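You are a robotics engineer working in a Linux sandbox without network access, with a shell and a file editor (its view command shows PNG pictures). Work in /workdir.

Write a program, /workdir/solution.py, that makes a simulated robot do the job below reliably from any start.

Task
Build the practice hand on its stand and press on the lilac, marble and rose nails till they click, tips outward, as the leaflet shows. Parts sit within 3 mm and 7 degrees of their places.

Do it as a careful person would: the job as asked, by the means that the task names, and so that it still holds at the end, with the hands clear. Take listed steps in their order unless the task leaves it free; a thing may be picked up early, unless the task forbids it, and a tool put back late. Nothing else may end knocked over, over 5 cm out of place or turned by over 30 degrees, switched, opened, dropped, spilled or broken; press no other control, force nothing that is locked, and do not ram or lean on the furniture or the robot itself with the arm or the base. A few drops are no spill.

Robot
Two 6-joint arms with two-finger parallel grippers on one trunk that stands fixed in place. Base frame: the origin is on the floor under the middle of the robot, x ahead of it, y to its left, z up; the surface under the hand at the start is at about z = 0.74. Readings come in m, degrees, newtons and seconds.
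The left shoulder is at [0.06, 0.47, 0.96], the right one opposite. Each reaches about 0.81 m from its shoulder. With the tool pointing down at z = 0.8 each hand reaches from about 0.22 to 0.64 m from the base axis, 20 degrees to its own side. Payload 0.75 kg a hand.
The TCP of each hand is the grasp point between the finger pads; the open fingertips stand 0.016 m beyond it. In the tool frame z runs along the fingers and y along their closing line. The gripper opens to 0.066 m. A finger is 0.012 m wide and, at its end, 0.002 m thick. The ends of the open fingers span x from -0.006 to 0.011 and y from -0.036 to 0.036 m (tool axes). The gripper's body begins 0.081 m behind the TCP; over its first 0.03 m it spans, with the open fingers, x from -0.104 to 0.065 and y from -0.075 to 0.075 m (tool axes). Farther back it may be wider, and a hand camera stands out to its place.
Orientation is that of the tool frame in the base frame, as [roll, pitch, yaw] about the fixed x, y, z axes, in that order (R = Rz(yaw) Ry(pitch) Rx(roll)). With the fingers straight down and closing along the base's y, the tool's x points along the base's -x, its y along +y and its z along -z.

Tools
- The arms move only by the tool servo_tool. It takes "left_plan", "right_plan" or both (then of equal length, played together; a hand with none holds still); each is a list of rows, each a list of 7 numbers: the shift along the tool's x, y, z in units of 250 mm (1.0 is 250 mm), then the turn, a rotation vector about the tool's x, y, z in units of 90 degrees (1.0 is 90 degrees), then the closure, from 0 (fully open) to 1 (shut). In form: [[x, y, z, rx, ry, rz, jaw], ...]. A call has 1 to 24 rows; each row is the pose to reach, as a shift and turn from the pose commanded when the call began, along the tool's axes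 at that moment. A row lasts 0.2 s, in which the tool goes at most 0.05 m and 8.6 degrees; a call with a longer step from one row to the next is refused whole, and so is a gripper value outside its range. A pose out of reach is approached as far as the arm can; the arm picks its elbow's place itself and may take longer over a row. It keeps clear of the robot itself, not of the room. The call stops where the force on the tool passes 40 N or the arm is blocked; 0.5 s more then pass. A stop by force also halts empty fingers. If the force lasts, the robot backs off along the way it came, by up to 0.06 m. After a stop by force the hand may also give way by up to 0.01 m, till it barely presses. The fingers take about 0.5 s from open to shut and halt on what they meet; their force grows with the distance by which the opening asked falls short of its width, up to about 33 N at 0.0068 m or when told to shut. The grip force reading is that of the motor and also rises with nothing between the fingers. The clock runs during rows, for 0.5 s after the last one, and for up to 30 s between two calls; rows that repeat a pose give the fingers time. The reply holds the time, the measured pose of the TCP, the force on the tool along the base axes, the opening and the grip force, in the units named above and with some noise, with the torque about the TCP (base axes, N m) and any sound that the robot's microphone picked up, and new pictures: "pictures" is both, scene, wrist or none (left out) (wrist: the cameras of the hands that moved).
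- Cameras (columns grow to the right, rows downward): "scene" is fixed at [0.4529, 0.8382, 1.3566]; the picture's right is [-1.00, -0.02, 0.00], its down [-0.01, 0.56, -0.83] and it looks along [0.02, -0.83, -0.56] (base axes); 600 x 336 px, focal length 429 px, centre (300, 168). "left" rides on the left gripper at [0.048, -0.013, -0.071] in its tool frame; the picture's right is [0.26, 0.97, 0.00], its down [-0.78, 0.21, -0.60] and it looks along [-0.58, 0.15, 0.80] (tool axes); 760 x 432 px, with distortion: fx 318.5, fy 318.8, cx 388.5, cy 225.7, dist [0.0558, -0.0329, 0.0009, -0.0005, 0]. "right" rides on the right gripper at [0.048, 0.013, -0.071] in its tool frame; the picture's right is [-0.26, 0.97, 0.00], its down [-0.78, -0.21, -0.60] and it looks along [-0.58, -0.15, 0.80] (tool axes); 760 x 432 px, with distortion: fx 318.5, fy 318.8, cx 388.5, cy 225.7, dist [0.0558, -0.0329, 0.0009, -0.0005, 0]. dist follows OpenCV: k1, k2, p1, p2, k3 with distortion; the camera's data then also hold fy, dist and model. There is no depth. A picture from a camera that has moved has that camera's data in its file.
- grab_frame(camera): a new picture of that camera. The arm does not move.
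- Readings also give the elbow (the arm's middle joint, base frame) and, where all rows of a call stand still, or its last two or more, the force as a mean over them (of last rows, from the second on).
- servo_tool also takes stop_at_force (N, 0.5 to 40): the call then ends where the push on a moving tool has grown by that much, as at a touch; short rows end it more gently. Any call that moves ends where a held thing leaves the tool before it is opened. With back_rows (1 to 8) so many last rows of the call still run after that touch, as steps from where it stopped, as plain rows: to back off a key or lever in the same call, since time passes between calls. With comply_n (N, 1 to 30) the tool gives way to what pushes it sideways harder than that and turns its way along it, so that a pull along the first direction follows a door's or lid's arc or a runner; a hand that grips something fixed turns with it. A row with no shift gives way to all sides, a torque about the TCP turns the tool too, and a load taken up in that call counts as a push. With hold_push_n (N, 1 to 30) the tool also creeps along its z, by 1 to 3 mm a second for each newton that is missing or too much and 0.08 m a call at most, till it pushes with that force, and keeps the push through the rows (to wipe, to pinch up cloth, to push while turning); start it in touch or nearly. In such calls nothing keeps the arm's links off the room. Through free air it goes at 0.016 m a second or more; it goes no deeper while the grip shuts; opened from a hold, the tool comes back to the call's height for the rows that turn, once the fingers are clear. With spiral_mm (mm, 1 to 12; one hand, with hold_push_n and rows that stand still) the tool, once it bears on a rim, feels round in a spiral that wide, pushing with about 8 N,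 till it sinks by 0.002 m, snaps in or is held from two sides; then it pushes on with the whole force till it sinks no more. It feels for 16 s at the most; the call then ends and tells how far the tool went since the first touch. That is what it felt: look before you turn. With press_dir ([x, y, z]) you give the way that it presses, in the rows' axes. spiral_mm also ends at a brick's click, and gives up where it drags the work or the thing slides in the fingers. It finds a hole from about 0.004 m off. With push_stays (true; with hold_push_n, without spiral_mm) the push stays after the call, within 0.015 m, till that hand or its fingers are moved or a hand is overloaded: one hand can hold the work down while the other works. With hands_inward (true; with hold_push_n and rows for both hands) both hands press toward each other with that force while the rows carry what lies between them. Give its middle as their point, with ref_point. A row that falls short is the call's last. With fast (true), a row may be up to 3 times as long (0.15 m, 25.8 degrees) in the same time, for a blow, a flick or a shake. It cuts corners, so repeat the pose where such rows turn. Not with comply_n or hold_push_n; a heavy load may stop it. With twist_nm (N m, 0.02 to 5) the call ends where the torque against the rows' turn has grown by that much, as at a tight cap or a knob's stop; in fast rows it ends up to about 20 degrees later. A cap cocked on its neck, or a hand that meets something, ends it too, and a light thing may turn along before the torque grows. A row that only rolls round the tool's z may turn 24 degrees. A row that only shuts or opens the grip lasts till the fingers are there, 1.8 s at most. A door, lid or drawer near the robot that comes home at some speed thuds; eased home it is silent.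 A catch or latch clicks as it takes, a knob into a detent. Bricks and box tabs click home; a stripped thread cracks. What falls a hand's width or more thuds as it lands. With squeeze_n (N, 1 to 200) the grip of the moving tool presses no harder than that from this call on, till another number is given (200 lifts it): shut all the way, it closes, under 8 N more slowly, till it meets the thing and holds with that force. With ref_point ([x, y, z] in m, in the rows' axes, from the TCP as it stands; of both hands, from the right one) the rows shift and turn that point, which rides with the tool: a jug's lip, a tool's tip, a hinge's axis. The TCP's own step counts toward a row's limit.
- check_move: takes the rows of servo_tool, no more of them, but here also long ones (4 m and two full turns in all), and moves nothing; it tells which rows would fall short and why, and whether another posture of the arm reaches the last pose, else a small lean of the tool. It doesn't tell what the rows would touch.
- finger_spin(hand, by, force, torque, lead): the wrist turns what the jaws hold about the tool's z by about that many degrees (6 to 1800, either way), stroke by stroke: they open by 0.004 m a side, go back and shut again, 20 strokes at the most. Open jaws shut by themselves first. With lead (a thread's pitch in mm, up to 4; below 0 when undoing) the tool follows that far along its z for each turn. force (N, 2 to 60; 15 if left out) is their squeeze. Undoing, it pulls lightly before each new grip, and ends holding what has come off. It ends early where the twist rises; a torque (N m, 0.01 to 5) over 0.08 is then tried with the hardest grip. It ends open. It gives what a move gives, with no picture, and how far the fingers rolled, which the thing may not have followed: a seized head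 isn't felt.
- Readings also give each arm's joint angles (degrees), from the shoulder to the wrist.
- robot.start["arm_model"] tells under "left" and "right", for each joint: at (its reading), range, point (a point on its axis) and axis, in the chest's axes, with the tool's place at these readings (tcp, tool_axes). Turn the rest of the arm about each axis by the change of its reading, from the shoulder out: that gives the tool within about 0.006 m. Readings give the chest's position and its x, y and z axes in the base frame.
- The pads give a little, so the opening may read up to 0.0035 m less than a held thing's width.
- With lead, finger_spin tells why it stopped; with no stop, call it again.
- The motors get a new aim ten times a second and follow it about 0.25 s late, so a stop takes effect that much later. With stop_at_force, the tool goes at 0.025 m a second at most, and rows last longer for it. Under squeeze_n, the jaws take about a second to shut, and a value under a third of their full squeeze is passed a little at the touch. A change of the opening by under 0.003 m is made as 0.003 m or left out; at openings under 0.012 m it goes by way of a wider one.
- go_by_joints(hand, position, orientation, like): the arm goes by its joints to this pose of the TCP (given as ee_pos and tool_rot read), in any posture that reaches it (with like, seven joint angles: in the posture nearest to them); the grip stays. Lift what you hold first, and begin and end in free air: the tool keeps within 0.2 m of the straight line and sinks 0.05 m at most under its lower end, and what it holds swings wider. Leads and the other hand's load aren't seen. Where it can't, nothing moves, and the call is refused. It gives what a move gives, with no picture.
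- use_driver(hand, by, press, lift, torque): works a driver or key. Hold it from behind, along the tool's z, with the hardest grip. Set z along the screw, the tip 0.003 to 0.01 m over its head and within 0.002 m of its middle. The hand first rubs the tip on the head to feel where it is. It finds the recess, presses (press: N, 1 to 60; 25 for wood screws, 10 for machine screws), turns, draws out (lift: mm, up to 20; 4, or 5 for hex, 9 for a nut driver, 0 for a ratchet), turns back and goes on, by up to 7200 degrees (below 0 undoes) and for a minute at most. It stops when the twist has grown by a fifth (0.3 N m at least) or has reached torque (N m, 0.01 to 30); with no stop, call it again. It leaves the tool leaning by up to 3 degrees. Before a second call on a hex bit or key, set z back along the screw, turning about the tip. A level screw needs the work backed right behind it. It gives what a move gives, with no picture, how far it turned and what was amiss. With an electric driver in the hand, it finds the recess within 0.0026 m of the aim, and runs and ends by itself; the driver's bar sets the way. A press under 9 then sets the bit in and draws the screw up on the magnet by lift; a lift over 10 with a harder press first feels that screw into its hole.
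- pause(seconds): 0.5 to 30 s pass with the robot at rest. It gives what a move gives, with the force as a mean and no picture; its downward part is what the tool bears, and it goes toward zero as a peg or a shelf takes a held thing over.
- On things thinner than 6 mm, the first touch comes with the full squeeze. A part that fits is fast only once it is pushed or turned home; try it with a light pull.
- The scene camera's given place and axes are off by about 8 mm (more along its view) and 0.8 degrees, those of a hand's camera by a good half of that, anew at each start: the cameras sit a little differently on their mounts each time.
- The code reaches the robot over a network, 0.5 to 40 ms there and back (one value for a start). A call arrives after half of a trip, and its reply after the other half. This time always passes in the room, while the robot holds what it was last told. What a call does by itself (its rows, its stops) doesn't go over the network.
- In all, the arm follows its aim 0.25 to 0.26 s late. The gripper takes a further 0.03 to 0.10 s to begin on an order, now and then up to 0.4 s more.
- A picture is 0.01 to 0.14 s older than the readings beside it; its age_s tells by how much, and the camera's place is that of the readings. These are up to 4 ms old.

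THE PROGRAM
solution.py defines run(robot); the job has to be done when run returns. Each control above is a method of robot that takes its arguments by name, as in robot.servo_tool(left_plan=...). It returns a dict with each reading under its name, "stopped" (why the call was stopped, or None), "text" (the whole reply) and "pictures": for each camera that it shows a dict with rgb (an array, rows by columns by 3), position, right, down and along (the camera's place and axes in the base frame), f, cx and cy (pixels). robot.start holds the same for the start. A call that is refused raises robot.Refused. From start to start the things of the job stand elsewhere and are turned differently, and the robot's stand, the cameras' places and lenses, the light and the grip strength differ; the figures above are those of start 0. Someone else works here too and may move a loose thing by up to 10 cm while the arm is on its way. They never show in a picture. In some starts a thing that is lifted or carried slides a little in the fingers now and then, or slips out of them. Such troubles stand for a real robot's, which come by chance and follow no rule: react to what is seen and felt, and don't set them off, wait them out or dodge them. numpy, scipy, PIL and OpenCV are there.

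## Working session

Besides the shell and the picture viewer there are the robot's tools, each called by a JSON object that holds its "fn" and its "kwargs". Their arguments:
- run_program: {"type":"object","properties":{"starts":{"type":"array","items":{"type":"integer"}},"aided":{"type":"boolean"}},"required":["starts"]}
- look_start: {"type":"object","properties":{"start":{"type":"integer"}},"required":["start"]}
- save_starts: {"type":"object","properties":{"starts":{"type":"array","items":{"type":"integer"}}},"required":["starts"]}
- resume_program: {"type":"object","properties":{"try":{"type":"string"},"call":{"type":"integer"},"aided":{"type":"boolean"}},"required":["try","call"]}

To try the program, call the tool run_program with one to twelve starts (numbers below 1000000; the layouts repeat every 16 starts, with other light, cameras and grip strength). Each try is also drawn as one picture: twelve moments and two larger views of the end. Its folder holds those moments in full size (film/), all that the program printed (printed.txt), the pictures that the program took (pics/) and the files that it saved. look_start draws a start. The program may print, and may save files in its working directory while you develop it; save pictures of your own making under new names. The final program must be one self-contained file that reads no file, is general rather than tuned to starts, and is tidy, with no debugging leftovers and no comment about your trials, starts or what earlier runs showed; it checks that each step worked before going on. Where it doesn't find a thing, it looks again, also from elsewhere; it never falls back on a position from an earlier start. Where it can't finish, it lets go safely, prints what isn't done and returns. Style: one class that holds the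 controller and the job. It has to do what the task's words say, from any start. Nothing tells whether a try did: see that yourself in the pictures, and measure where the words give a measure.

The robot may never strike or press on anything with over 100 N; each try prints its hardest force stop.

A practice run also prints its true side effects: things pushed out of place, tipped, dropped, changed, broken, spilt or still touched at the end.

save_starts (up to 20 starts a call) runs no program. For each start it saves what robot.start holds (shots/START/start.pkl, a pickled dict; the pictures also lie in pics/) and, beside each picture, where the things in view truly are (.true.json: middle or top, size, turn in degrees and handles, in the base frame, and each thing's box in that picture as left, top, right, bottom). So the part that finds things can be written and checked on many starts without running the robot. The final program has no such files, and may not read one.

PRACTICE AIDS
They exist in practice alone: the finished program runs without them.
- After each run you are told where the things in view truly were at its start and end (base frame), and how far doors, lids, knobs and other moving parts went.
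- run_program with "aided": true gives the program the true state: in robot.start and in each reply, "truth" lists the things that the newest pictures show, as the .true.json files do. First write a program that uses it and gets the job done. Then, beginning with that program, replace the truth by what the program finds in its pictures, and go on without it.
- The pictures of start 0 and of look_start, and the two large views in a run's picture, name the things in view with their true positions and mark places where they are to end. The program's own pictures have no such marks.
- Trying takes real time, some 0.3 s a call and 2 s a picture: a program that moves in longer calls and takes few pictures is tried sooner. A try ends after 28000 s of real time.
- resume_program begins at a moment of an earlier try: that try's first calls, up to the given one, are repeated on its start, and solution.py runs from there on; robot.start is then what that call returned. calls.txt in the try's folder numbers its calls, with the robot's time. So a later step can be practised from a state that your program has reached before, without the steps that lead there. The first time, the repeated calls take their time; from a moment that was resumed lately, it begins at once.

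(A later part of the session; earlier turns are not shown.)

```bash
cd /workdir && cat src/h_job.py
```

```text
    # ------------------------------------------------------------ the job

    def work(self):
        return list(self.steps.values())[1:]

    def survey(self):
        """Looks over the table from several sides with each hand, which also calibrates the arms."""
        views = []
        for arm in self.arms:
            self.calibrate_camera(self.view_of(arm, self.robot.start['pictures'][arm.name]))
        self.park(self.left)
        for tour, arm in enumerate((self.right, self.left, self.right)):
            if tour == 2 and len(self.known()) >= len(self.things) - 1:
                break
            for x, y, distance, yaw, pitch in SURVEY:
                self.set_jaws(arm, 66 if yaw else 20)
                turn = spin('z', yaw * arm.side) @ spin('y', -pitch) @ DOWN
                self.travel(arm, self.aim_camera(arm, turn, (x, y * arm.side, TABLE), distance))
                views.append(self.snap(arm))
                self.calibrate_camera(views[-1])
                self.observe(views[-1])
                self.discover(views[-1])
            self.park(arm)
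        for thing in self.known()[::-1]:
            if thing is not self.stand:
                self.rest(thing)
        self.map_table(views)

    def find(self, kind):
        """The loose things of a kind; looks for a lost one where it was last, and if none is known all over the table."""
        def found():
            return [thing for thing in self.known() if thing.kind is kind and not any(step.thing is thing and step.done for step in self.work())]

        def lost():
            return [thing.last for thing in self.things if thing.kind is kind and thing.T is None and thing.last is not None]

        places = list(product((0.33, 0.46, 0.58), (0.04, -0.12, -0.26, -0.4, 0.2, 0.36)))
        for last in lost():
            places.sort(key=lambda place: norm(place - last[:2]))
            for distance, yaw in (0.26, 0), (0.22, 80), (0.22, -60):
                if lost():
                    self.inspect(last, distance, yaw)
        for thing in self.things:
            if not found() and kind.group == thing.kind.group == 'finger' and thing.parent is None and 0 <= self.trust_in(thing) < 1:
                self.identify(thing)
        for yaw, place in product((10, 80), places):
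            if not found():
                self.inspect(place, 0.26, yaw)
        if not found():
            raise LookupError(f'no {kind.name} is to be seen')
        return found()

    def place_stand(self):
        """Pulls the stand nearer by its key if the work on it would be hard to reach."""
        self.find(STAND)
        move = self.best_stand_shift()
        if move.any():
            T = self.where(self.stand)
            costs = sum(self.strains(self.stand, STAND.grips, at) for at in (T, pose(move) @ T)) + [grip.cost for grip in STAND.grips]
            plan = self.cheapest(costs, STAND.grips)
            if np.isfinite(plan.cost):
                self.grasp(self.stand, plan)
                self.move(plan.arm, pose(move * (1 + 0.005 / norm(move))) @ self.tool(plan.arm), 5)
                self.let_go(plan.arm)
                self.declare(self.stand, pose([*self.stand.T[:2, 3], TABLE]) @ spin('z', heading(self.stand.T)), FLAT / 2)
                self.review(plan.arm)

    def misfit(self, step, thing):
        """A part's shift (mm) and turn (degrees) from its seat."""
        return to_twist(inv(self.seat_of(step)) @ self.where(thing)) / spread(1, 1)

    def engaged(self, step, thing):
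        """Whether a finger has its peg in its socket, or a nail lies on its finger."""
        off = self.misfit(step, thing)
        if step.kind.group == 'nail':
            return norm(off[:2]) < 8 and off[2] < 3
        return step.kind.group == 'finger' and -step.fit.depth + 2 < off[1] < 5 and norm(off[[0, 2]]) < 5 and norm(off[3:]) < 15

    def choose(self, step):
        """The loose part to use for a step, once it is clear what it is and how it lies, and the plan for taking it."""
        for _ in range(6):
            things = self.find(step.kind)
            engaged = [thing for thing in things if self.engaged(step, thing)]
            strays = [thing for thing in things if step.kind.group in ('nail', 'cradle') and thing.last is not None]
            if strays:
                self.examine(strays[0])
                continue
            thing, plan = min(((thing, self.plan(step, thing)) for thing in engaged or things), key=lambda option: option[1].cost)
            if step.kind.group != 'finger' or engaged or thing.trust == 1:
                return thing, plan
            self.identify(thing)
        raise Setback(f'the {step.kind.name} cannot be made out')

    def fetch(self, step):
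        """Takes the part for a step in a grip that can fit it, by way of a free spot if need be."""
        for _ in range(4):
            thing, plan = self.choose(step)
            if np.isinf(plan.cost):
                self.lose(thing)
                raise Setback(f'the {thing.kind.name} cannot be gripped as it lies')
            low = self.lies_flat(thing)
            self.grasp(thing, plan)
            if low:
                self.draw_out(plan.arm)
            if plan.then:
                self.pass_over(thing, plan)
                return plan.then.arm
            if plan.put is None:
                return plan.arm
            self.put_down(plan.arm, plan.put)
        raise Setback(f'the {step.kind.name} does not come to lie as it should')

    def station(self, step, arm, offset):
        """The tool pose that has the held part this far (mm) from its seat."""
        return self.seat_of(step) @ shift(*offset) @ inv(arm.load.T)

    def align(self, step, arm, offset, across, along, tries):
        """Brings the engaging point of the held part to a station, to so many millimetres across and along its way."""
        return self.settle(arm, self.station(step, arm, offset), apply(arm.load.T, np.array(step.fit.point) * MM),
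                           np.where(step.fit.out, along, across), self.seat_of(step)[:3, :3], tries)

    def watch(self, arm, play=0.0):
        """Looks at the held part and the stand, which may have slid by so many millimetres."""
        self.loosen(self.stand, spread((play, play, 0), (0, 0, play / 2)))
        self.look(arm)
        if not any(thing.seen for thing in (self.stand, *self.family(self.stand))):
            raise Setback('the stand is not where it was')
        if arm.load.seen is False and arm.load.shown > 0.27:
            raise Setback(f'the {arm.load.kind.name} is not in the jaws as it was')

    def present(self, step, arm):
        """Carries the held part to the last station before its seat."""
        self.rise(arm, 15)
        self.look(arm)
        if np.isinf(self.strain(arm, self.station(step, arm, step.fit.way[1]), arm.width, self.obstacles(arm.load))):
            self.set_aside(arm, step)
            raise Setback(f'the {step.kind.name} cannot be fitted as it lies in the jaws')
        for finger in self.family(self.stand):
            if finger.kind.group == 'finger':
                self.loosen(finger, FINGER_PLAY, shift(y=8))
        seen = False
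        for go, offset, play in zip((self.travel, self.move), step.fit.way, (1, 0)):
            go(arm, self.station(step, arm, offset))
            self.watch(arm, play)
            seen = seen or step.on.thing.seen
        if step.kind.group == 'nail' and not seen:
            raise Setback(f'the {step.on.name} is not where it was')

    def gap(self, step, thing):
        """How far (mm) a part still has to go along its way."""
        off = self.misfit(step, thing)
        return (off[:3] + np.cross(off[3:] * DEG, step.fit.point)) @ step.fit.out

    def enter(self, step, arm):
        """Feels the held part into the mouth of its seat."""
        out, depth = step.fit.out, step.fit.depth
        for a, b in ((0, 0), (0, 0), (0, 1), (1, 0)) if step.failures % 2 == 0 else ((0, 0), (0, 0), (0, -1), (-1, 0)):
            aside = 1.1 * np.array([a, b * abs(out[2]), b * abs(out[1])])
            aside[2] += self.align(step, arm, out * (depth + 2) + aside, 0.5, 1, 10) * (1 - out[2])
            self.move(arm, self.station(step, arm, out * (depth - 2.5) + aside), 3)
            self.align(step, arm, out * (depth - 2.5) + aside, 0.6, 2, 3)
            self.move(arm, self.station(step, arm, out * (depth - 8)), 3)
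            self.watch(arm, 2.5)
            if self.gap(step, arm.load) < depth - 4.2:
                return
            self.move(arm, self.station(step, arm, out * (depth + 2)), 3)
            self.watch(arm, 0.5)
        self.move(arm, self.station(step, arm, step.fit.way[1]))
        raise Setback(f'the {step.name} did not go in')

    def slide_in(self, step, arm):
        """Slides the held cradle bar, palm or finger into its seat."""
        if not self.engaged(step, arm.load):
            self.present(step, arm)
            self.enter(step, arm)
        for _ in range(3):
            self.move(arm, self.station(step, arm, -step.fit.out), 3)
            if step.kind is CRADLE:
                self.bear_down(arm, self.station(step, arm, (0, 0, 0)), 10)
                self.relax(arm)
            self.watch(arm, 1.5)
            if self.gap(step, arm.load) < 1:
                break
        self.let_go(arm, step.on.thing)
        self.loosen(step.thing, spread(1, 2))

    def lay_on(self, step, arm):
        """Lays the held nail on its finger; it is let go only right over the middle, as it would glance off elsewhere."""
        nail, finger = arm.load, step.on.thing
        self.present(step, arm)
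        for round_ in range(6):
            self.align(step, arm, NAIL_RELEASE, np.array([0.45, 0.75, 0]), 1, 8)
            self.loosen(finger, FINGER_PLAY / 2, shift(y=8))
            self.watch(arm)
            off = self.misfit(step, nail) - np.r_[NAIL_RELEASE, 0, 0, 0]
            if (finger.seen or round_ > 1) and np.all(np.abs(off) < np.array([0.6, 0.8, 1.4, 4, 4, 2.5]) * (1 + round_ / 12)):
                break
        else:
            raise Setback(f'the {step.name} does not come to hang over its finger')
        self.let_go(arm, finger, 15)
        flat = shift(*nail.T[:2, 3] / MM, step.seat[2, 3] / MM + NAIL_PROUD) @ spin('z', heading(nail.T))
        self.declare(nail, flat, spread((1, 1, 0.3), (1, 1, 5)), finger)

    def hold_palm(self, arm, palm, hold):
        """Holds the palm down, as a push on a fingertip would lever it off its key."""
        self.set_jaws(arm, 66)
        self.travel(arm, above(self.where(palm) @ hold, 30))
        self.look(arm)
        self.set_jaws(arm, 0)
        goal = self.where(palm) @ hold
        self.move(arm, above(goal, 3), 5)
        self.settle(arm, above(goal, 1), TIP[:3, 3], (2, 2, 1.5), tries=4)
        self.bear_down(arm, goal, 26)

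    def press_on(self, step):
        """Presses on the laid nail with shut jaws till it clicks."""
        nail, plan = step.thing, self.plan_press(step.thing)
        if np.isinf(plan.cost):
            raise Setback(f'the {step.name} cannot be pressed as the stand is placed')
        arm, helper = plan.arm, self.other(plan.arm)
        self.used[arm.name, id(plan.press)] += 1
        if norm(to_twist(inv(self.tool(arm)) @ plan.tool) / spread(30, 8)) > 1:
            self.park(helper)
            self.travel(arm, above(plan.tool, 18))
            self.look(arm)
        self.hold_palm(helper, nail.parent.parent, plan.hold.T)
        self.set_jaws(arm, 0)
        self.move(arm, above(self.pressing_pose(nail, plan.tool), 6))
        self.loosen(self.stand, spread((0.7, 0.7, 0), (0, 0, 0.3)))
        self.look(arm)
        if abs(self.misfit(step, nail)[5]) > 6:
            raise Setback(f'the {step.name} lies askew')
        goal = self.pressing_pose(nail, plan.tool)
        self.settle(arm, above(goal, 1), lowest_corner(goal), (0.7, 0.9, 1), self.where(nail)[:3, :3])
        self.move(arm, above(goal, -2), 3)
        self.bear_down(arm, goal, 38, lambda: self.clicks)
        if self.clicks:
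            step.done, nail.T = True, nail.T @ shift(z=-NAIL_PROUD)
        for hand in arm, helper:
            self.rise(hand, 25)
            self.set_jaws(hand, 66)
        self.park(helper)
        if not self.clicks:
            if step.failures % 2:
                nail.last = self.middle(nail)
                self.undo(step)
            raise Setback(f'the {step.name} did not click')

    def sits(self, step, tolerance=2.5):
        """Whether a part was seen in its seat, as far as the last look showed it."""
        off = self.misfit(step, step.thing)
        middle = off[:3] + np.cross(off[3:] * DEG, step.kind.body.centre / MM)
        return step.thing.seen is not False and norm(middle) < tolerance and norm(off[3:]) < 5

    def install(self, step):
        """Fits a part and makes sure that it sits; a nail that already lies in its place is only pressed on."""
        self.clicks = 0
        if not (step.thing and step.thing.parent is step.on.thing and step.thing.seen and self.sits(step)):
            self.undo(step)
            arm = next((arm for arm in self.arms if arm.load), None)
            if arm is None and not any(later.done for later in self.work()[1:]):
                self.place_stand()
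            arm = arm or self.fetch(step)
            step.thing = arm.load
            if step.kind.group == 'nail':
                self.lay_on(step, arm)
            else:
                self.slide_in(step, arm)
            self.loosen(self.stand, spread((1, 1, 0), (0, 0, 0.5)))
            self.look_at_seat(arm, step)
            if not self.sits(step):
                self.review(arm)
                if not self.sits(step):
                    raise Setback(f'the {step.name} does not sit in its place')
        if step.kind.group == 'nail':
            self.press_on(step)
        step.done = True
        self.trust_seat(step)

    def trust_seat(self, step):
        """Takes in that a part in its seat has little play."""
        A, noise = np.zeros((6, len(self.doubt))), np.diag(step.fit.play ** 2)
        A[:, step.thing.slots] = np.eye(6)
        self.correct(A, inv(noise), solve(noise, to_twist(inv(step.thing.T) @ step.seat)), 0)

    def undo(self, step):
        """Takes a part as loose again."""
        thing, step.thing, step.done = step.thing, None, False
        if thing and thing.parent is step.on.thing:
            self.hand_over(thing, None)
            if thing.seen is False:
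                self.lose(thing)

    def review(self, arm=None, yaw=45):
        """Looks at the stand and all that is on it from farther away."""
        if self.stand.T is not None:
            self.loosen(self.stand, FLAT / 3)
            for thing in self.family(self.stand):
                self.loosen(thing, spread(0.7, 1))
            self.inspect(apply(self.where(self.stand), (0, -0.03, 0)), 0.24, yaw, arm)
            if not any(thing.seen for thing in (self.stand, *self.family(self.stand))):
                self.lose(self.stand)
        self.find(STAND)

    def audit(self, arm=None, yaw=45):
        """Reviews the work; a fitted part that three looks from different sides miss has left its seat."""
        missed = [step for step in self.work() if step.done]
        for turn in (0, -50, 45):
            if missed or not turn:
                self.review(arm, yaw + turn)
                missed = [step for step in missed if not step.thing.seen and (turn or step.thing.seen is False and step.thing.shown > 0.4)]
        for step in missed[::-1]:
            if not (step.kind.group == 'nail' and any(step.on is other for other in missed)):
                self.undo(step)

    def recover(self, step):
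        """Gets both hands clear after a setback; keeps a part in the jaws only for a second try."""
        if step.on and step.kind.group == 'nail' and self.clicks:
            step.done = True
        for arm in sorted(self.arms, key=lambda arm: apply(self.tool(arm), TIP[:3, 3])[0]):
            self.relax(arm)
            if arm.load is self.stand:
                self.let_go(arm)
            elif arm.load and self.engaged(step, arm.load):
                self.let_go(arm)
            elif apply(self.tool(arm), TIP[:3, 3])[2] < TABLE + 0.075:
                self.rise(arm, 30)
        for arm in self.arms:
            if arm.load and (arm.load.seen is False or step.failures % 3 == 0):
                self.park(self.other(arm))
                self.set_aside(arm, step)
        self.audit()

    def next_step(self):
        return next((step for step in self.work() if not step.done), None)

    def attempt(self, step, action):
        """Tries something till it works or another step has become due, up to a limit."""
        due, troubled = self.next_step(), False
        self.used.clear()
        while step.failures < 12 and self.reply['t'] < PATIENCE:
            try:
                if troubled:
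                    self.recover(step)
                if self.next_step() is due:
                    action()
                return
            except Setback as trouble:
                print(f'{step.name}: {trouble}')
                step.failures += 1
                troubled = True
        raise LookupError(f'the {step.name} could not be put in place')

    def check(self, tolerance):
        """Looks the finished hand over with each camera; a finger that has crept out by so many millimetres is fitted again."""
        fingers = [step for step in self.work() if step.kind.group == 'finger']
        for step in fingers:
            self.loosen(step.thing, spread((0.3, 2.5, 0.3), 0.5))
        for arm in self.arms:
            self.audit(arm, 20)
        for step in fingers:
            if step.done and step.on.done and not self.sits(step, tolerance):
                self.undo(step)

    def build(self):
        for tolerance in 2.4, 2.8, 3.2:
            while step := self.next_step():
                self.attempt(step, lambda: self.install(step))
            self.attempt(self.steps['stand'], lambda: self.check(tolerance))
            if not self.next_step():
                break

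    def withdraw(self, arm):
        """Lays down what a hand still holds and takes it clear of the work."""
        for _ in range(3):
            try:
                self.relax(arm)
                if arm.load:
                    self.set_aside(arm)
                return self.park(arm)
            except Setback as trouble:
                print(trouble)

    def run(self):
        try:
            self.attempt(self.steps['stand'], self.survey)
            self.build()
        except LookupError as trouble:
            print(trouble)
        finally:
            for arm in self.arms:
                self.withdraw(arm)
        missing = [step.name for step in self.work() if not step.done]
        print('Not done: ' + ', '.join(missing) if missing else 'The hand is built and all five nails have clicked.')
```

```bash
cd /workdir && cat src/g_handle.py src/b4_grips.py src/b5_steps.py src/c_head.py
```

```text
    # ------------------------------------------------------------ handling

    def travel(self, arm, goal):
        """Takes the hand and its load to a pose, no higher over the things on the way than is safe."""
        start, ends = self.tool(arm), (arm.q, self.joints_for(arm, goal))
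        if ends[1] is None:
            raise Setback('out of reach')
        points = np.vstack([HOUSING, jaw_points(arm.width)[::3]])
        if arm.load:
            points = np.vstack([points, apply(arm.load.T, arm.load.kind.body.points)])
        obstacles = self.obstacles(arm.load)
        way = [start] + [self.true_chain(arm, q)[0] for q in self.straight(arm, *ends, 12)]
        lowest = np.array([apply(T, points)[:, 2].min() for T in way])
        for height in TABLE + np.arange(30, 130, 10) * MM:
            raised = [above(T, max(height - low, 0) / MM) for T, low in zip(way, lowest)]
            if all(self.room(apply(T, points), obstacles) > 12 for T in raised):
                break
        path = [arm.q]
        for T in [*raised[:-1:3], raised[-1], goal]:
            q = self.joints_for(arm, T, path[-1])
            if q is not None and np.abs(q - path[-1]).max() > 0.05 * DEG:
                path += self.straight(arm, path[-1], q, 30)
        self.drive(arm, path[1:] + [ends[1]])

    def rise(self, arm, mm):
        """Lifts the hand straight up, or draws it back if it cannot reach that."""
        T = self.tool(arm)
        for goal in above(T, mm), above(T, mm / 2) @ shift(z=-mm / 2), T @ shift(z=-mm):
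            if self.joints_for(arm, goal, arm.q) is not None:
                return self.move(arm, goal, 8)

    def park(self, arm):
        goal = pose((0.31, 0.36 * arm.side, 0.95)) @ DOWN
        if norm(self.tool(arm)[:3, 3] - goal[:3, 3]) > 0.05:
            self.travel(arm, goal)

    def inspect(self, target, distance, yaw=0, arm=None):
        """Looks down at a place, with the given arm or the nearer one."""
        nearer = self.left if target[1] > 0 else self.right
        for arm in [arm] if arm else (nearer, self.other(nearer)):
            goal = self.vantage(arm, np.array([*target[:2], TABLE + 0.01]), distance, -arm.side * yaw)
            if goal is not None:
                self.park(self.other(arm))
                if not arm.load:
                    self.set_jaws(arm, 66)
                self.travel(arm, goal)
                return self.look(arm)

    def examine(self, thing):
        """Finds out whether a stray nail or cradle bar has come to lie on its back."""
        is_nail = thing.kind.group == 'nail'
        shows_underside = shows_nail_underside if is_nail else shows_cradle_underside
        upside_down = False
        for yaw in (0, 70, -50):
            view = self.inspect(self.middle(thing), 0.17 if is_nail else 0.2, yaw)
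            if thing.T is None:
                return
            if view and thing.seen:
                upside_down |= shows_underside(view, inv(self.trace_camera(view.arm)[0]) @ self.where(thing))
        if upside_down != (thing.T[2, 2] < 0):
            self.declare(thing, thing.T @ (ON_ITS_BACK if is_nail else turned(thing.kind.body, DOWN)), thing.kind.doubt / 2)
        if is_nail:
            self.find_height(thing, ON_ITS_BACK if upside_down else np.eye(4))
        if thing.T is not None:
            thing.last = None

    def find_height(self, nail, side):
        """Finds out how high a stray nail lies, which shows only from low down."""
        T, spot, play = nail.T, self.low_vantage(nail), spread((2, 2, 1.5), (1, 1, 4))
        if np.isfinite(spot.cost) and T[2, 3] < TABLE + 0.03:
            self.park(self.other(spot.arm))
            self.set_jaws(spot.arm, 66)
            self.travel(spot.arm, spot.tool)
            view, flat = self.snap(spot.arm), pose([*T[:2, 3], TABLE]) @ spin('z', np.arctan2(-T[0, 1], T[1, 1]) / DEG) @ side
            best = max((self.try_pose(view, nail, nail.kind, above(flat, height), play) for height in range(-2, 23, 4)), key=SCORE)
            if best.score > 0.5:
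                self.declare(nail, best.T, play)
                self.observe(view)

    def identify(self, finger):
        """Tells which of the loose fingers this is by its length and girth, which only close looks from above show."""
        loose = [thing for thing in self.things if thing.kind.group == 'finger' and thing.parent is None]
        kinds, scores = {thing.kind.name: thing.kind for thing in loose}, Counter()
        for yaw in (0, 70, -50) if len(kinds) > 1 else ():
            view = self.inspect(self.middle(finger), 0.2, yaw)
            if finger.T is None:
                return
            if view and finger.shown > 0.85:
                scores.update({name: max(map(SCORE, self.try_variants(view, finger, kind))) for name, kind in kinds.items()})
                (_, best), (_, second) = scores.most_common(2)
                if best > second + 0.08:
                    break
        kind = kinds[scores.most_common(1)[0][0]] if scores else finger.kind
        if kind is not finger.kind:
            rival = min((thing for thing in loose if thing.kind is kind), key=self.trust_in)
            for thing, new in (rival, finger.kind), (finger, kind):
                if thing.T is not None:
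                    self.declare(thing, thing.T @ pose(thing.kind.body.centre - new.body.centre), new.doubt / 2)
                thing.kind, thing.trust = new, 0
        finger.trust = 1

    def opening(self, tool, thing):
        """The widest that the jaws should open around a thing without touching its neighbours."""
        widths = np.minimum(thing.kind.width + np.array([9, 6] if self.lies_flat(thing) else [14, 11, 8, 6]), 66)
        return next((width for width in widths if self.jaw_room(tool, width, self.obstacles(thing)) > 1.5), widths[-1])

    def confirm(self, thing, expected):
        """Makes sure that the last look showed a thing about where it was expected."""
        if thing.T is not None and not thing.seen and thing.shown > 0.25:
            self.lose(thing)
        if thing.T is None or np.any(np.abs(to_twist(inv(expected) @ self.where(thing))) > spread(9, 12)):
            raise Setback(f'the {thing.kind.name} is not where it was')
        if thing.parent is None and thing is not self.stand:
            self.rest(thing)

    def reach_for(self, thing, plan, aloft):
        """Brings the open jaws around a thing, looking at it twice on the way."""
        arm, expected = plan.arm, self.where(thing)
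        up = expected[:3, 2] if aloft else np.array([0, 0, 1])

        def over(mm):
            return pose(up * mm * MM) @ self.where(thing) @ plan.hold

        self.set_jaws(arm, 66)
        hover = self.aim_camera(arm, over(0), self.middle(thing), 0.155 + thing.kind.body.radius / 3)
        self.travel(arm, hover if self.joints_for(arm, hover) is not None else over(50))
        self.loosen(thing, spread((2, 2, 0.5), (1, 1, 3)))
        view = self.look(arm)
        if thing.T is not None and thing.parent is None and thing is not self.stand:
            self.reconsider(view, thing)
        self.confirm(thing, expected)
        height = next((mm for mm in (22, 30, 38) if self.room(apply(over(mm), jaw_points(66)), self.obstacles()) > 6), 46)
        self.move(arm, over(38 if aloft else height), 10)
        self.look(arm)
        self.confirm(thing, expected)
        self.set_jaws(arm, 45 if plan.grip.askew else self.opening(over(0), thing))
        self.settle(arm, over(height - 6), within=(1, 1, 1.5 if aloft else 3))
        if self.lies_flat(thing):
            # the pads have to rest on the surface to get low enough
            self.move(arm, over(5), 5)
            self.look(arm)
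            self.confirm(thing, expected)
            self.settle(arm, over(4), TIP[:3, 3], (0.8, 0.8, 0.8), tries=6)
            self.bear_down(arm, over(0), 7)
            self.relax(arm)
        else:
            self.move(arm, over(2), 5)
            self.settle(arm, over(0), TIP[:3, 3], (0.8, 0.8, 0.7), tries=6)

    def lies_flat(self, thing):
        return thing.kind.group == 'nail' and self.middle(thing)[2] < TABLE + 0.016

    def on_post(self, thing):
        return thing.kind.group == 'nail' and thing.parent is None and 0.016 < self.middle(thing)[2] - TABLE < 0.026

    def grasp(self, thing, plan):
        """Takes hold of a thing on the table or in the other hand."""
        arm, aloft = plan.arm, self.other(plan.arm).load is thing
        if not aloft:
            self.park(self.other(arm))
        self.used[arm.name, id(plan.grip)] += 1
        self.reach_for(thing, plan, aloft)
        self.set_jaws(arm, 0)
        if not (arm.width > 8 and (plan.grip.askew or thing is self.stand or abs(arm.width + 1 - thing.kind.width) < 3 + thing.kind.width / 15)):
            self.set_jaws(arm, arm.width + 25)
            if self.lies_flat(thing):
                self.lose(thing)
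            raise Setback(f'the jaws did not close on the {thing.kind.name} as they should')
        if self.on_post(thing):
            self.fixtures.append((POST, self.where(thing)))
        self.hand_over(thing, arm)
        arm.load, pads = thing, inv(thing.T) @ TIP
        self.loosen(thing, spread((0.7, 2, 0.7), (4, 1.5, 4)), pads)
        if not plan.grip.askew:
            # the pads centre a part and square it up
            A, noise = np.zeros((3, len(self.doubt))), np.diag([0.6 * MM, 1.5 * DEG, 1.5 * DEG]) ** 2
            A[:, thing.slots] = adjoint(inv(pads))[1::2]
            self.correct(A, inv(noise), solve(noise, to_twist(inv(plan.hold @ TIP) @ pads)[1::2]), 0)

    def draw_out(self, arm):
        """Draws a held nail out sideways from under what would be in the way of lifting it."""
        T, obstacles = self.tool(arm), self.obstacles(arm.load)
        points = apply(T, np.vstack([apply(arm.load.T, arm.load.kind.body.points), jaw_points(arm.width)]))

        def cost(slide):
            way = [shift(*slide / 2, 3)] + [shift(*slide, mm) for mm in range(3, 40, 6)]
            return norm(slide) / 12 - min(0, *(self.room(apply(at, points), obstacles) for at in way))

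        slide = min((mm * spin('z', yaw)[:2, 0] for mm in (0, 8, 16, 24) for yaw in range(0, 360, 30)), key=cost)
        if slide.any():
            self.move(arm, shift(*slide, 2) @ T, 4)

    def pass_over(self, thing, plan):
        """Offers the held part to the other hand; puts it back if that does not take it."""
        giver, taker, origin = plan.arm, plan.then.arm, self.tool(plan.arm)
        try:
            self.rise(giver, 30)
            self.travel(giver, plan.air @ plan.hold)
            self.look(giver)
            self.grasp(thing, plan.then)
        except Setback:
            self.draw_back(taker)
            if giver.load:
                self.put_down(giver, origin)
            raise
        self.release(giver, giver.width + 14)
        self.draw_back(giver)

    def draw_back(self, arm):
        self.move(arm, self.tool(arm) @ shift(z=-45), 8)
        self.park(arm)

    def reconsider(self, view, thing):
        """Tries whether a close picture shows a thing turned otherwise."""
        own, *rivals = self.try_variants(view, thing, thing.kind)
        best = max(rivals, key=SCORE)
        if best.score > max(own.score + 0.04, 0.5):
            self.lose(thing)
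            self.adopt(best)

    def let_go(self, arm, parent=None, rise=35):
        thing = arm.load
        self.relax(arm)
        width = 66 if thing is self.stand else max(self.opening(self.tool(arm), thing), arm.width + 7)
        self.hand_over(thing, parent)
        if thing.kind.group == 'nail':
            # the pads guide it as it falls
            self.release(arm, arm.width + 4)
            self.set_jaws(arm, width)
        else:
            # around a finger, wider jaws could wedge between the cradle bar's dividers
            self.release(arm, thing.kind.width + 4.2 if thing.kind.group == 'finger' else width)
        self.rise(arm, rise)
        self.set_jaws(arm, 66)

    def put_down(self, arm, tool):
        """Sets the held part down with the tool at this pose and finds out how it lies."""
        thing = arm.load
        self.travel(arm, above(tool, 12))
        self.settle(arm, above(tool, 8), within=(3, 3, 1.5), tries=3)
        low = max(0.5, (apply(tool @ thing.T, thing.kind.body.points)[:, 2].min() - apply(tool, jaw_points(arm.width))[:, 2].min()) / MM + PAD_BEYOND_TIP)
        self.move(arm, above(tool, low + 0.5), 4)
        self.settle(arm, above(tool, low), TIP[:3, 3], (3, 3, 1), tries=3)
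        if thing.kind.group == 'nail':
            self.bear_down(arm, tool, 6)
        self.let_go(arm)
        self.lose(thing)
        self.inspect(thing.last, 0.19, 30, arm)

    def set_aside(self, arm, step=None):
        """Puts a part down that cannot be fitted as it is held."""
        thing = arm.load
        take = np.array([[0 if one is arm else np.inf] for one in self.arms])
        give = np.minimum(self.fitting_costs(step, thing), 50) if step else np.zeros((2, len(thing.kind.grips)))
        plan = self.plan_relay(thing, ([Bag(T=inv(thing.T))], take), (thing.kind.grips, give))
        if np.isinf(plan.cost):
            low = apply(self.where(thing), thing.kind.body.points)
            drop = next(mm for mm in range(400) if self.room(low - (0, 0, mm * MM), self.obstacles(thing)) < 3 or low[:, 2].min() - mm * MM < TABLE)
            plan.put = above(self.tool(arm), -drop)
        self.put_down(arm, plan.put)
# ---------------------------------------------------------------- the gripper's shape and its grips (mm)

TIP = shift(3, 0, 16)
PAD_BEYOND_TIP = 1.7
WRIST = np.array([0, 0, -0.2])
# rail, jaw roots, motor, bracket, camera and wrist
BLOCKS = (((-20, 30), (-75, 75), (-104, -77)), ((-33, 30), (-45, 45), (-77, -45)), ((-35, 20), (-24, 24), (-140, -104)),
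          ((-108, -35), (-26, 26), (-142, -96)), ((30, 66), (-27, 27), (-98, -70)), ((-36, 36), (-36, 36), (-220, -140)))
HOUSING = np.vstack([box(*(np.linspace(low, high, 2 + (high - low) // 26) for low, high in block)) for block in BLOCKS]) * MM
BLADE = np.array([(x, y, z) for z, left, right, inner, outer in
                  (np.array([16, -1.9, 8, 0, 1.75]) + share * np.array([-58, -20.7, 11.5, 5.6, 25]) for share in np.linspace(0, 1, 14) ** 2)
                  for x in np.linspace(left, right, 5) for y in (inner, outer)]) * MM


def jaw_points(width):
    return np.vstack([(BLADE + (0, width * MM / 2, 0)) * (1, side, 1) for side in (1, -1)])


def lowest_corner(tool):
    """The point of the fingertips, in the tool frame, that first meets a level surface."""
    return apply(TIP, np.array([-5 * np.clip(tool[2, 0] / 0.15, -1, 1), 0, PAD_BEYOND_TIP]) * MM)


OTHER_HAND = shape(*[(box(*(np.add(span, (-8, 8)) for span in block)), DARK) for block in BLOCKS], (jaw_points(28) / MM, DARK))


def distance_to(body, points):
    """How far points, given in the body's frame, at least lie outside it."""
    return np.maximum.reduceat(points @ body.planes[:, :3].T + body.planes[:, 3], body.first, axis=1).min()


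def leaning(x, y, z, yaw, lean):
    """The tool's pose with the fingertips at a point, at a heading and leant towards its camera."""
    return shift(x, y, z) @ spin('z', yaw) @ spin('y', -lean) @ DOWN @ inv(TIP)


def grips_at(spots, watched=(0, 0, 0), askew=False):
    """Tool poses in a part's frame for spots (x, y, z of the fingertips, heading, cost), flipped and leant.

    A grip costs more if the camera faces away from the watched point. Askew grips only serve to bring a part nearer.
    """
    grips = []
    for (x, y, z, yaw, cost), flip, lean in product(spots, (0, 180), range(-48, 49, 8)):
        T = leaning(x, y, z + 5 * abs(np.sin(lean * DEG)), yaw + flip, lean)
        blind = apply(inv(T), np.array(watched) * MM)[0] > 20 * MM
        grips.append(Bag(T=T, cost=cost + (lean / 20) ** 2 + 2 * blind, crowding=0, askew=askew))
    return grips


def grips_for(kind):
    if kind is STAND:
        return grips_at([(-10, 21, 28, 90, 0), (-10, 21, 28, 0, 0)], (-10, 21, 28))
    if kind is CRADLE:
        return cradle_grips((0, 7, -7, 14, -14), 0)
    if kind is PALM:
        return grips_at([(0.5, 51, 7, 90, 0)])
    if kind.group == 'nail':
        return nail_grips([(0, 6, -1.7, 90, 0)]) + grips_at([(0, 0, -1, 90 + a, 12) for a in (25, -25)], askew=True)
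    spots = [(0, -y, z, 90, ((y - 28) / 12) ** 2 + cost) for y in np.arange(22, kind.length - 22, 9) for z, cost in ((-4, 0), (-1.5, 4))]
    return grips_at(spots, (0, 16, 0)) + grips_at([(0, -28, -4, 90 + a, abs(a) / 2) for a in (20, -20, 40, -40)], askew=True)


def slant_costs(grips):
    """Slanting pads touch the surface with a corner only, and slide over a nail that lies flat on it."""
    return np.array([(np.arccos(-grip.T[2, 2].clip(-1)) / (7 * DEG)) ** 2 for grip in grips])


def cradle_grips(angles, best):
    """Grips across the cradle bar at angles along its arc."""
    return grips_at([(126 * np.sin(a * DEG), 120 - 126 * np.cos(a * DEG), 5, a, ((abs(a) - best) / 8) ** 2) for a in angles])


def nail_grips(spots):
    """Slanting pads are shifted to meet the nail where it is widest; leaning out over its tip leaves room for the other hand."""
    grips = grips_at(spots, (0, 40, 0))
    for grip in grips:
        grip.T = shift(y=4.5 * grip.T[1, 2]) @ grip.T
        grip.crowding = np.clip(26 - np.arcsin(grip.T[1, 2]) / DEG, 0, 30) / 3
    return grips


for _kind in KINDS:
    _kind.grips = grips_for(_kind)
END_GRIPS = {'finger': grips_at([(0, -7, -4, 90, 0)], (0, -30, 0)), 'cradle': cradle_grips((21, -21, 14, -14), 21)}
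# a nail on its back is taken at a slant and swung round till it hangs root down, past upright, from where it falls over
FLIP_TAKE = Bag(T=leaning(0, 9, 3.5, 270, -43), cost=0, askew=False)
FLIP_ENDS = [Bag(T=leaning(0, 8, 6.5, 90, lean), cost=cost) for lean, cost in ((58, 0), (56, 1), (53.5, 6))]
NAIL_PRESSES = nail_grips([(0, 0, 0, 90 + a, abs(a) / 15) for a in (0, 35, -35, 60, -60)])
PALM_HOLDS = grips_at([(x, y, 24.1 + PAD_BEYOND_TIP, yaw, 0) for yaw in range(0, 180, 20)
                       for x, y in ((0, -42), (20, -38), (-20, -38), (0, -22), (24, -14), (-20, -18), (0, 0))], (0, -15, 24))
# ---------------------------------------------------------------- the leaflet's steps (mm)

def finger_seat(angle):
    return shift(0, 22.9, 12) @ spin('z', angle) @ shift(y=-88.3)


def nail_seat(finger):
    return shift(0, 5.1 - finger.length, 2.8)


FINGER_PLAY = spread((0.1, 0.5, 0.1), (0.1, 0.3, 1.5))
NAIL_TOP = np.array([0, 2.7, 5.2]) * MM
# how far over its seat a nail lies before it has clicked, and where it is let go
NAIL_PROUD = 1.5
NAIL_RELEASE = np.array([0, -1.2, 4.8])

# name, kind of part, what it goes on, its seat in the frame of that
STEPS = (
    ('cradle bar', CRADLE, 'stand', shift(-10, -68.2, 8.8)),
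    ('palm', PALM, 'stand', shift(-10.3, 27.8, 23.0)),
    ('middle finger', LONG, 'palm', finger_seat(7)),
    ('index finger', MEDIUM, 'palm', finger_seat(21)),
    ('ring finger', MEDIUM, 'palm', finger_seat(-7)),
    ('little finger', SHORT, 'palm', finger_seat(-21)),
    ('thumb', THUMB, 'palm', shift(47.3, -18.6, 12) @ spin('z', 52)),
    ('middle nail', MARBLE, 'middle finger', nail_seat(LONG)),
    ('ring nail', MARBLE, 'ring finger', nail_seat(MEDIUM)),
    ('index nail', LILAC, 'index finger', nail_seat(MEDIUM)),
    ('little nail', LILAC, 'little finger', nail_seat(SHORT)),
    ('thumb nail', ROSY, 'thumb', nail_seat(THUMB)),
)

# out: the way that a part comes off; depth: how far it engages; point: where it engages; way: stations before the seat;
# play: how loosely it sits
FITS = {
    'cradle': Bag(out=np.array([0, 0, 1]), depth=8.3, point=(0, 0, 0), way=((0, 0, 28), (0, 0, 13)), play=spread(0.4, 0.5)),
    'palm': Bag(out=np.array([0, 0, 1]), depth=14.5, point=(0, -7, 0), way=((0, 0, 34), (0, 0, 19)), play=spread(0.4, (0.5, 0.5, 1))),
    'finger': Bag(out=np.array([0, -1, 0]), depth=17.3, point=(0, 17, 0), way=((0, -25, 18), (0, -22, 3)),
                  play=spread((0.4, 2, 0.4), (0.5, 1.5, 1.5))),
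    'nail': Bag(out=np.array([0, 0, 1]), depth=1, point=(0, 0, 0), way=((0, -3, 22), (0, -2.5, 10)), play=spread(1, 2)),
}
# ---------------------------------------------------------------- the robot

JOINTS = [0, 1, 3, 4, 5, 6]
REACH = 0.590
STIFFNESS = np.array([3, 3.3, 6.6, 0.4, 1.0, 0.14]) / DEG
JITTER = np.array([0.06, 0.14, 0.2, 0.17, 0.2, 0.15]) * DEG
WOBBLE = spread(0.5, 0.2)
ARM_SPREAD = np.r_[np.array([2, 1.5, 1.5, 3, 3, 3]) * DEG, spread(2, 0.5), 0.03, 0.03, 0.03, WOBBLE, spread(5, 0.5)]
MODEL_SPREAD = spread(0.1, 0.1)
TOUCH = 7
# the front and the top of the robot's own platform, which the hands keep clear of
PLATFORM = np.array([0.185, 0.85])
PRESS_DEPTH = 35
RELAY_COST = 8
# seconds after which no further try is begun
PATIENCE = 6000
SCORE, COST = attrgetter('score'), attrgetter('cost')
# x, y on the arm's own side, distance, heading and pitch of the first looks
SURVEY = ((0.46, 0.03, 0.28, -45, 5), (0.44, 0.21, 0.30, 0, -20), (0.54, 0.21, 0.28, -10, -10),
          (0.43, 0.29, 0.27, -75, -15), (0.45, 0.15, 0.26, 60, -10))
GROUPS = 'stand', 'palm', 'cradle', 'finger', 'nail'


class Setback(Exception):
    """A step did not work out and has to be begun again."""


class HandBuilder:
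    def __init__(self, robot):
        self.robot = robot
        self.left, self.right = self.arms = self.make_arm('left', 1), self.make_arm('right', -1)
        self.things = [Bag(kind=kind, T=None, parent=None, last=None, seen=None, hit=0, trust=0, shown=0) for kind in KINDS]
        self.stand = self.things[0]
        end = 0
        for item, size in [(arm, len(ARM_SPREAD)) for arm in self.arms] + [(thing, 6) for thing in self.things]:
            item.slots = np.arange(end, end + size)
            end += size
        self.doubt = np.diag(np.r_[ARM_SPREAD, ARM_SPREAD, np.zeros(6 * len(KINDS))] ** 2)
        self.steps = {'stand': Bag(name='stand', thing=self.stand, on=None, done=True, failures=0)}
        for name, kind, on, seat in STEPS:
            self.steps[name] = Bag(name=name, kind=kind, on=self.steps[on], seat=seat, fit=FITS[kind.group],
                                   thing=None, done=False, failures=0)
        self.table_edge = self.leaflet = None
        self.fixtures = []
        self.clicks = 0
        self.used = Counter()
        self.take_readings(robot.start)
```

```bash
cd /workdir && cat src/e_see.py
```

```text
    # ------------------------------------------------------------ knowing where things are
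    # One Kalman filter holds the errors of both arms and cameras and the pose of each thing in its parent's frame.

    def forget_play(self, arm, kept):
        """The local part of an arm's error changes as the arm moves."""
        slots = arm.slots[15:21]
        arm.errors[15:21] *= kept
        self.doubt[slots] *= kept
        self.doubt[:, slots] *= kept
        self.doubt[slots, slots] += (1 - kept ** 2) * WOBBLE ** 2

    def trace(self, item):
        """Pose of an arm's tool or of a thing, and how the filter's state twists it."""
        A = np.zeros((6, len(self.doubt)))
        if item is None:
            return np.eye(4), A
        if item is self.left or item is self.right:
            A[:, item.slots] = self.error_basis(*self.chain(item, item.q))
            return self.tool(item), A
        if item.T is None:
            raise Setback(f'the {item.kind.name} is lost from sight')
        T, A = self.trace(item.parent)
        A = adjoint(inv(item.T)) @ A
        A[:, item.slots] += np.eye(6)
        return T @ item.T, A

    def where(self, thing):
        return self.trace(thing)[0]

    def middle(self, thing):
        return apply(self.where(thing), thing.kind.body.centre)

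    def trace_camera(self, arm):
        T, A = self.trace(arm)
        mount = arm.mount @ from_twist(arm.errors[21:])
        A = adjoint(inv(mount)) @ A
        A[:, arm.slots[21:]] += np.eye(6)
        return T @ mount, A

    def correct(self, A, H, pull, noise):
        """Takes in evidence (information H, pull) about the twists A @ state, which also have their own noise."""
        gain = self.doubt @ A.T @ inv(np.eye(len(H)) + H @ (A @ self.doubt @ A.T + noise))
        step = gain @ pull
        self.doubt -= gain @ H @ A @ self.doubt
        self.doubt = (self.doubt + self.doubt.T) / 2
        for arm in self.arms:
            arm.errors += step[arm.slots]
        for thing in self.known():
            thing.T = thing.T @ from_twist(step[thing.slots])

    def family(self, parent):
        """All things that move with a thing or an arm, or with None all those on the table."""
        children = [thing for thing in self.things if thing.T is not None and thing.parent is parent]
        return [member for child in children for member in (child, *self.family(child))]

    def known(self):
        return self.family(None) + self.family(self.left) + self.family(self.right)

    def lose(self, thing):
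        thing.last = self.middle(thing)
        thing.T = thing.parent = None

    def loosen(self, thing, deviations, frame=None):
        """Allows for the thing having been moved, about its middle or about a frame given in its own."""
        about = adjoint(pose(thing.kind.body.centre) if frame is None else frame)
        self.doubt[np.ix_(thing.slots, thing.slots)] += about * deviations ** 2 @ about.T

    def declare(self, thing, T, deviations, parent=None, frame=None):
        """Starts afresh on where a thing is."""
        thing.T, thing.parent = T, parent
        self.doubt[thing.slots] = self.doubt[:, thing.slots] = 0
        self.loosen(thing, deviations, frame)

    def hand_over(self, thing, parent):
        """From now on the thing moves with this parent."""
        (T, A), (base, B) = self.trace(thing), self.trace(parent)
        thing.T, thing.parent = inv(base) @ T, parent
        change = np.eye(len(self.doubt))
        change[thing.slots] = A - adjoint(inv(thing.T)) @ B
        self.doubt = change @ self.doubt @ change.T

    def rest(self, thing):
        """If a thing seems to lie flat on the table, a board, the stand or a post, takes that as exact."""
        T, A = self.trace(thing)
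        A = (np.kron(np.eye(2), T[:3, :3]) @ A)[2:5]
        noise = np.diag([0.25 * MM, 0.5 * DEG, 0.5 * DEG]) ** 2
        doubt = A @ self.doubt @ A.T + noise
        tilt = np.cross(T[:3, 2], (0, 0, 1))[:2]
        heights = list(thing.kind.lies)
        if self.stand.T is not None and self.room(pose((*self.middle(thing)[:2], TABLE))[None, :3, 3], [(STAND.body, self.stand.T)]) < 10:
            heights.append(heights[1] + 10)
        gaps = [np.r_[TABLE + height * MM - T[2, 3], tilt] for height in heights]
        odds = np.array([gap @ solve(doubt, gap) for gap in gaps])
        if T[2, 2] > 0.9 and odds.min() < 25 and np.sum(odds < max(odds.min() + 6, odds.min() ** 2 / 3)) == 1:
            self.correct(A, inv(noise), solve(noise, gaps[odds.argmin()]), 0)

    # ------------------------------------------------------------ seeing

    def snap(self, arm):
        reply = self.send(arm, [arm.aim], pictures='wrist')
        return self.view_of(arm, reply['pictures'].get(arm.name) or self.robot.grab_frame(camera=arm.name)['pictures'][arm.name])

    def view_of(self, arm, picture):
        arm.tint = arm.tint or camera_tint(picture['rgb'])
        view = develop(picture, arm.tint)
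        view.arm, view.q, view.width = arm, arm.q, arm.width
        return view

    def jaws_in(self, camera, shapes, arms):
        return [(shapes[side], inv(camera) @ self.tool(arm) @ shift(y=side * arm.width / 2))
                for arm in arms for side in (1, -1)]

    def scene(self, camera, things):
        """The jaws and these things in a camera's frame."""
        return self.jaws_in(camera, JAW_COVERS, self.arms) + [(thing.kind.body, inv(camera) @ self.where(thing)) for thing in things]

    def calibrate_camera(self, view):
        """Finds how the camera sits on its hand from the outline of the jaws."""
        arm = view.arm
        camera, camera_A = self.trace_camera(arm)
        tool, tool_A = self.trace(arm)
        jaws = self.jaws_in(camera, JAWS, [arm])
        A = np.vstack([adjoint(inv(T)) @ (adjoint(inv(camera) @ tool) @ tool_A - camera_A) for _, T in jaws])
        noise = np.diag(np.tile(spread(0.05, 0.05), 2) ** 2)
        fit = align(view, jaws, [], A @ self.doubt @ A.T + noise)
        if fit.hits.min() > 0.5:
            self.correct(A, fit.H, fit.pull, noise)

    def match(self, view, things, widely=False):
        """Fits things to a picture, from where they are believed to be."""
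        camera, camera_A = self.trace_camera(view.arm)
        traced = [self.trace(thing) for thing in things]
        bodies = [(thing.kind.body, inv(camera) @ T) for thing, (T, _) in zip(things, traced)]
        A = np.vstack([own - adjoint(inv(T)) @ camera_A for (_, own), (_, T) in zip(traced, bodies)])
        noise = np.diag(np.tile(MODEL_SPREAD, len(things)) ** 2)
        others = [thing for thing in self.known() if not any(thing is one for one in things)]
        fit = align(view, bodies, self.scene(camera, others), A @ self.doubt @ A.T + noise, widely)
        fit.evidence, fit.widely = (A, fit.H, fit.pull, noise), widely
        return fit

    def observe(self, view):
        """Refines all that is known by a picture; notes for each thing whether it was there (None: not in view)."""
        camera = self.trace_camera(view.arm)[0]
        scene = self.scene(camera, self.known())
        in_view = []
        for thing, (body, T) in zip(self.known(), scene[4:]):
            thing.seen = None
            if len(outline(view, body, T, scene).J) >= 15:
                in_view.append(thing)
        things = in_view
        while things:
            fit = self.match(view, things)
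            if fit.score < 0.7:
                wide = self.match(view, things, True)
                fit = wide if wide.score > fit.score + 0.05 else fit
            for thing, hit, rim in zip(things, fit.hits, fit.rims):
                thing.hit, thing.shown, thing.seen = hit, rim.shown, bool(hit > 0.4)
                thing.trust = max(thing.trust, hit * (rim.shown > 0.8))
            if all(thing.seen for thing in things):
                self.correct(*fit.evidence)
                break
            things = [thing for thing in things if thing.seen]
        for thing in in_view:
            if thing.hit < 0.55 and thing.shown > 0.25 and not any(arm.load is thing for arm in self.arms):
                self.follow_nudge(view, thing)
        for thing in in_view:
            if thing.T is not None and thing.parent is None and thing is not self.stand and not self.family(thing):
                if not thing.seen and thing.shown > 0.6 or self.is_double(thing):
                    self.lose(thing)

    def follow_nudge(self, view, thing):
        """Tries whether a thing that fits its picture badly has been pushed a little."""
        before = self.doubt.copy()
        self.loosen(thing, spread((2.5, 2.5, 0.3), (0.3, 0.3, 3)))
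        fit = self.match(view, [thing], True)
        if fit.hits[0] > max(thing.hit + 0.12, 0.55):
            self.correct(*fit.evidence)
            thing.hit, thing.seen = fit.hits[0], True
        else:
            self.doubt = before

    def is_double(self, thing):
        """Whether a thing is believed to lie where a like thing, which fits better, is."""
        middles = apply(self.where(thing), thing.kind.body.middles)
        return any(other is not thing and other.kind.group == thing.kind.group and other.seen and other.hit >= thing.hit
                   and distance_to(other.kind.body, apply(inv(self.where(other)), middles)) < -MM for other in self.known())

    def look(self, arm):
        view = self.snap(arm)
        if arm.load:
            self.follow_load(view)
        self.observe(view)
        self.discover(view)
        return view

    def try_pose(self, view, thing, kind, T, deviations, parent=None, frame=None):
        """How well a picture bears out that a thing is of this kind and at about this pose; changes nothing."""
        kept = thing.kind, thing.T, thing.parent, self.doubt.copy()
        thing.kind = kind
        self.declare(thing, T, deviations, parent, frame)
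        fit = max((self.match(view, [thing, *self.family(thing)], widely) for widely in {False, kind is STAND}), key=SCORE)
        rim = fit.rims[0]
        score = np.mean([hit for hit, own in zip(fit.hits, fit.rims) if len(own.J) > 15]) if len(rim.J) > 15 else 0
        if kind is STAND and score and len(fit.rims) == 1:
            marks = rim.tone == GREY
            found = nearest_edge(*find_edges(view, rim, 4), np.zeros(len(marks)), 2.0)[1][marks]
            score = min(score, 0.2 + found.sum() / max(len(found), 20))
        middle = apply(self.where(thing) @ from_twist(fit.twists[0]), kind.body.centre)
        thing.kind, thing.T, thing.parent, self.doubt = kept
        return Bag(score=score, shown=rim.shown, T=T, fitted=T @ from_twist(fit.twists[0]), kind=kind, middle=middle,
                   view=view, widely=fit.widely)

    def try_variants(self, view, thing, kind):
        """Tries a loose thing as one of this kind, as it is believed to lie and in the poses that look much alike."""
        T = thing.T @ pose(thing.kind.body.centre - kind.body.centre)
        return [self.try_pose(view, thing, kind, T @ variant, kind.doubt / 2) for variant in (np.eye(4), *kind.variants)]

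    def try_instead(self, view, thing, hit, poses, play, frame=None):
        """Takes the best of some other poses for a thing if a picture clearly prefers it."""
        best = max((self.try_pose(view, thing, thing.kind, T, play, thing.parent, frame) for T in poses), key=SCORE)
        if best.score > max(hit + 0.08, 0.58):
            self.declare(thing, best.fitted, play / 2, thing.parent, frame)
            thing.hit, thing.seen = best.score, True

    def follow_load(self, view):
        """Allows for a held thing having slid or swung between the pads."""
        thing = view.arm.load
        pads, play = inv(thing.T) @ TIP, spread((3, 0.4, 3), (1, 6, 1))
        self.loosen(thing, play / (6 if thing.kind.group == 'nail' else 3), pads)
        hit = self.match(view, [thing]).hits[0]
        if hit < max(thing.hit - 0.06, 0.45):
            slides = [shift(x=x) @ TIP @ spin('y', swing) @ inv(TIP) for x, swing in product((0, 7, -7), (0, 15, -15))]
            self.try_instead(view, thing, hit, [slide @ thing.T for slide in slides], play, pads)

    def look_at_seat(self, arm, step):
        """Looks at a part that has been let go on its seat, where a nail may have swung round."""
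        view, thing = self.look(arm), step.thing
        if step.kind.group == 'nail' and thing.seen is not None and thing.hit < 0.62:
            turns = [thing.T @ spin('z', yaw) for yaw in range(-80, 81, 20)]
            self.try_instead(view, thing, thing.hit, turns, spread((3, 3, 1), (3, 3, 8)))

    def discover(self, view):
        """Looks in a picture for things that have not been found; like things compete for each place."""
        for group in GROUPS:
            members = [thing for thing in self.things if thing.kind.group == group]
            spare = next((thing for thing in members if thing.T is None), None)
            if spare is None or self.leaflet is None and spare is not self.stand:
                continue
            camera = self.trace_camera(view.arm)[0]
            scene = self.scene(camera, [thing for thing in self.known() if thing is not self.stand])
            trials = []
            for kind in kinds_like(spare.kind):
                for T in candidates(view, camera, scene, kind, len(members) + 1, self.leaflet):
                    variants = [np.eye(4)] + (kind.variants if group != 'finger' else [])
                    *others, best = sorted((self.try_pose(view, spare, kind, T @ variant, kind.doubt) for variant in variants), key=SCORE)
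                    if kind is not STAND or best.score > others[-1].score + 0.1:
                        trials.append(best)
            taken = [self.middle(thing) for thing in self.known() if thing.kind.group == group]
            for trial in sorted(trials, key=SCORE, reverse=True):
                sight = (trial.middle - camera[:3, 3]) / norm(trial.middle - camera[:3, 3])
                if trial.score > 0.5 and all(norm(np.cross(sight, other - trial.middle)) > 0.014 for other in taken):
                    taken.append(trial.middle)
                    if trial.shown > (0.9 if len(members) > 1 else 0.4):
                        self.adopt(trial)

    def trust_in(self, thing):
        """How sure it is that a thing is what it is taken for: 1 once identified, else how well it has fitted a picture."""
        return -1 if thing.T is None else thing.trust

    def adopt(self, trial):
        """Gives a place to a lost thing of the kind seen there, or to one that has fitted its own place worse."""
        loose = [thing for thing in self.things if thing.kind is trial.kind and thing.parent is None]
        thing = min(loose, key=self.trust_in, default=None)
        if thing and self.trust_in(thing) < trial.score - 0.06:
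            self.declare(thing, trial.T, thing.kind.doubt)
            self.correct(*self.match(trial.view, [thing, *self.family(thing)], trial.widely).evidence)
            thing.seen, thing.hit, thing.trust, thing.shown = True, trial.score, trial.score, trial.shown
            if thing is self.stand and self.leaflet is None:
                self.leaflet = thing.T[:2, 3] + (0.12, 0.03)

    def map_table(self, views):
        """Finds the table's front edge and the boards on it."""
        grid = 0.003
        xs, ys = np.arange(0.14, 0.66, grid), np.arange(-0.42, 0.48, grid)
        floor = np.stack(np.broadcast_arrays(xs[:, None], ys, TABLE + 0.002), -1)
        votes = 0
        for view in views:
            mount = view.arm.mount @ from_twist(view.arm.errors[21:])
            camera = self.true_chain(view.arm, view.q)[0] @ mount
            jaws = [(JAW_COVERS[side], inv(mount) @ shift(y=side * view.width / 2)) for side in (1, -1)]
            votes = votes + floor_votes(view, camera, jaws + [(body, inv(camera) @ T) for body, T in self.obstacles()], floor)
        ends = votes[0].sum(1) * (xs < 0.42)
        self.table_edge = xs[ends >= 0.6 * ends.max()].max()
        patches = cv2.morphologyEx(np.uint8((votes[1] > 0) & (xs[:, None] > self.table_edge)), cv2.MORPH_OPEN, np.ones((3, 3)))
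        for contour in cv2.findContours(patches, cv2.RETR_EXTERNAL, cv2.CHAIN_APPROX_SIMPLE)[0]:
            corners = (cv2.boxPoints(cv2.minAreaRect(contour))[:, ::-1] * grid + (xs[0], ys[0])) / MM
            if cv2.contourArea(contour) * grid ** 2 > 0.005:
                self.fixtures.append((shape((prism(corners, TABLE / MM, TABLE / MM + 6), BOARD)), np.eye(4)))
```

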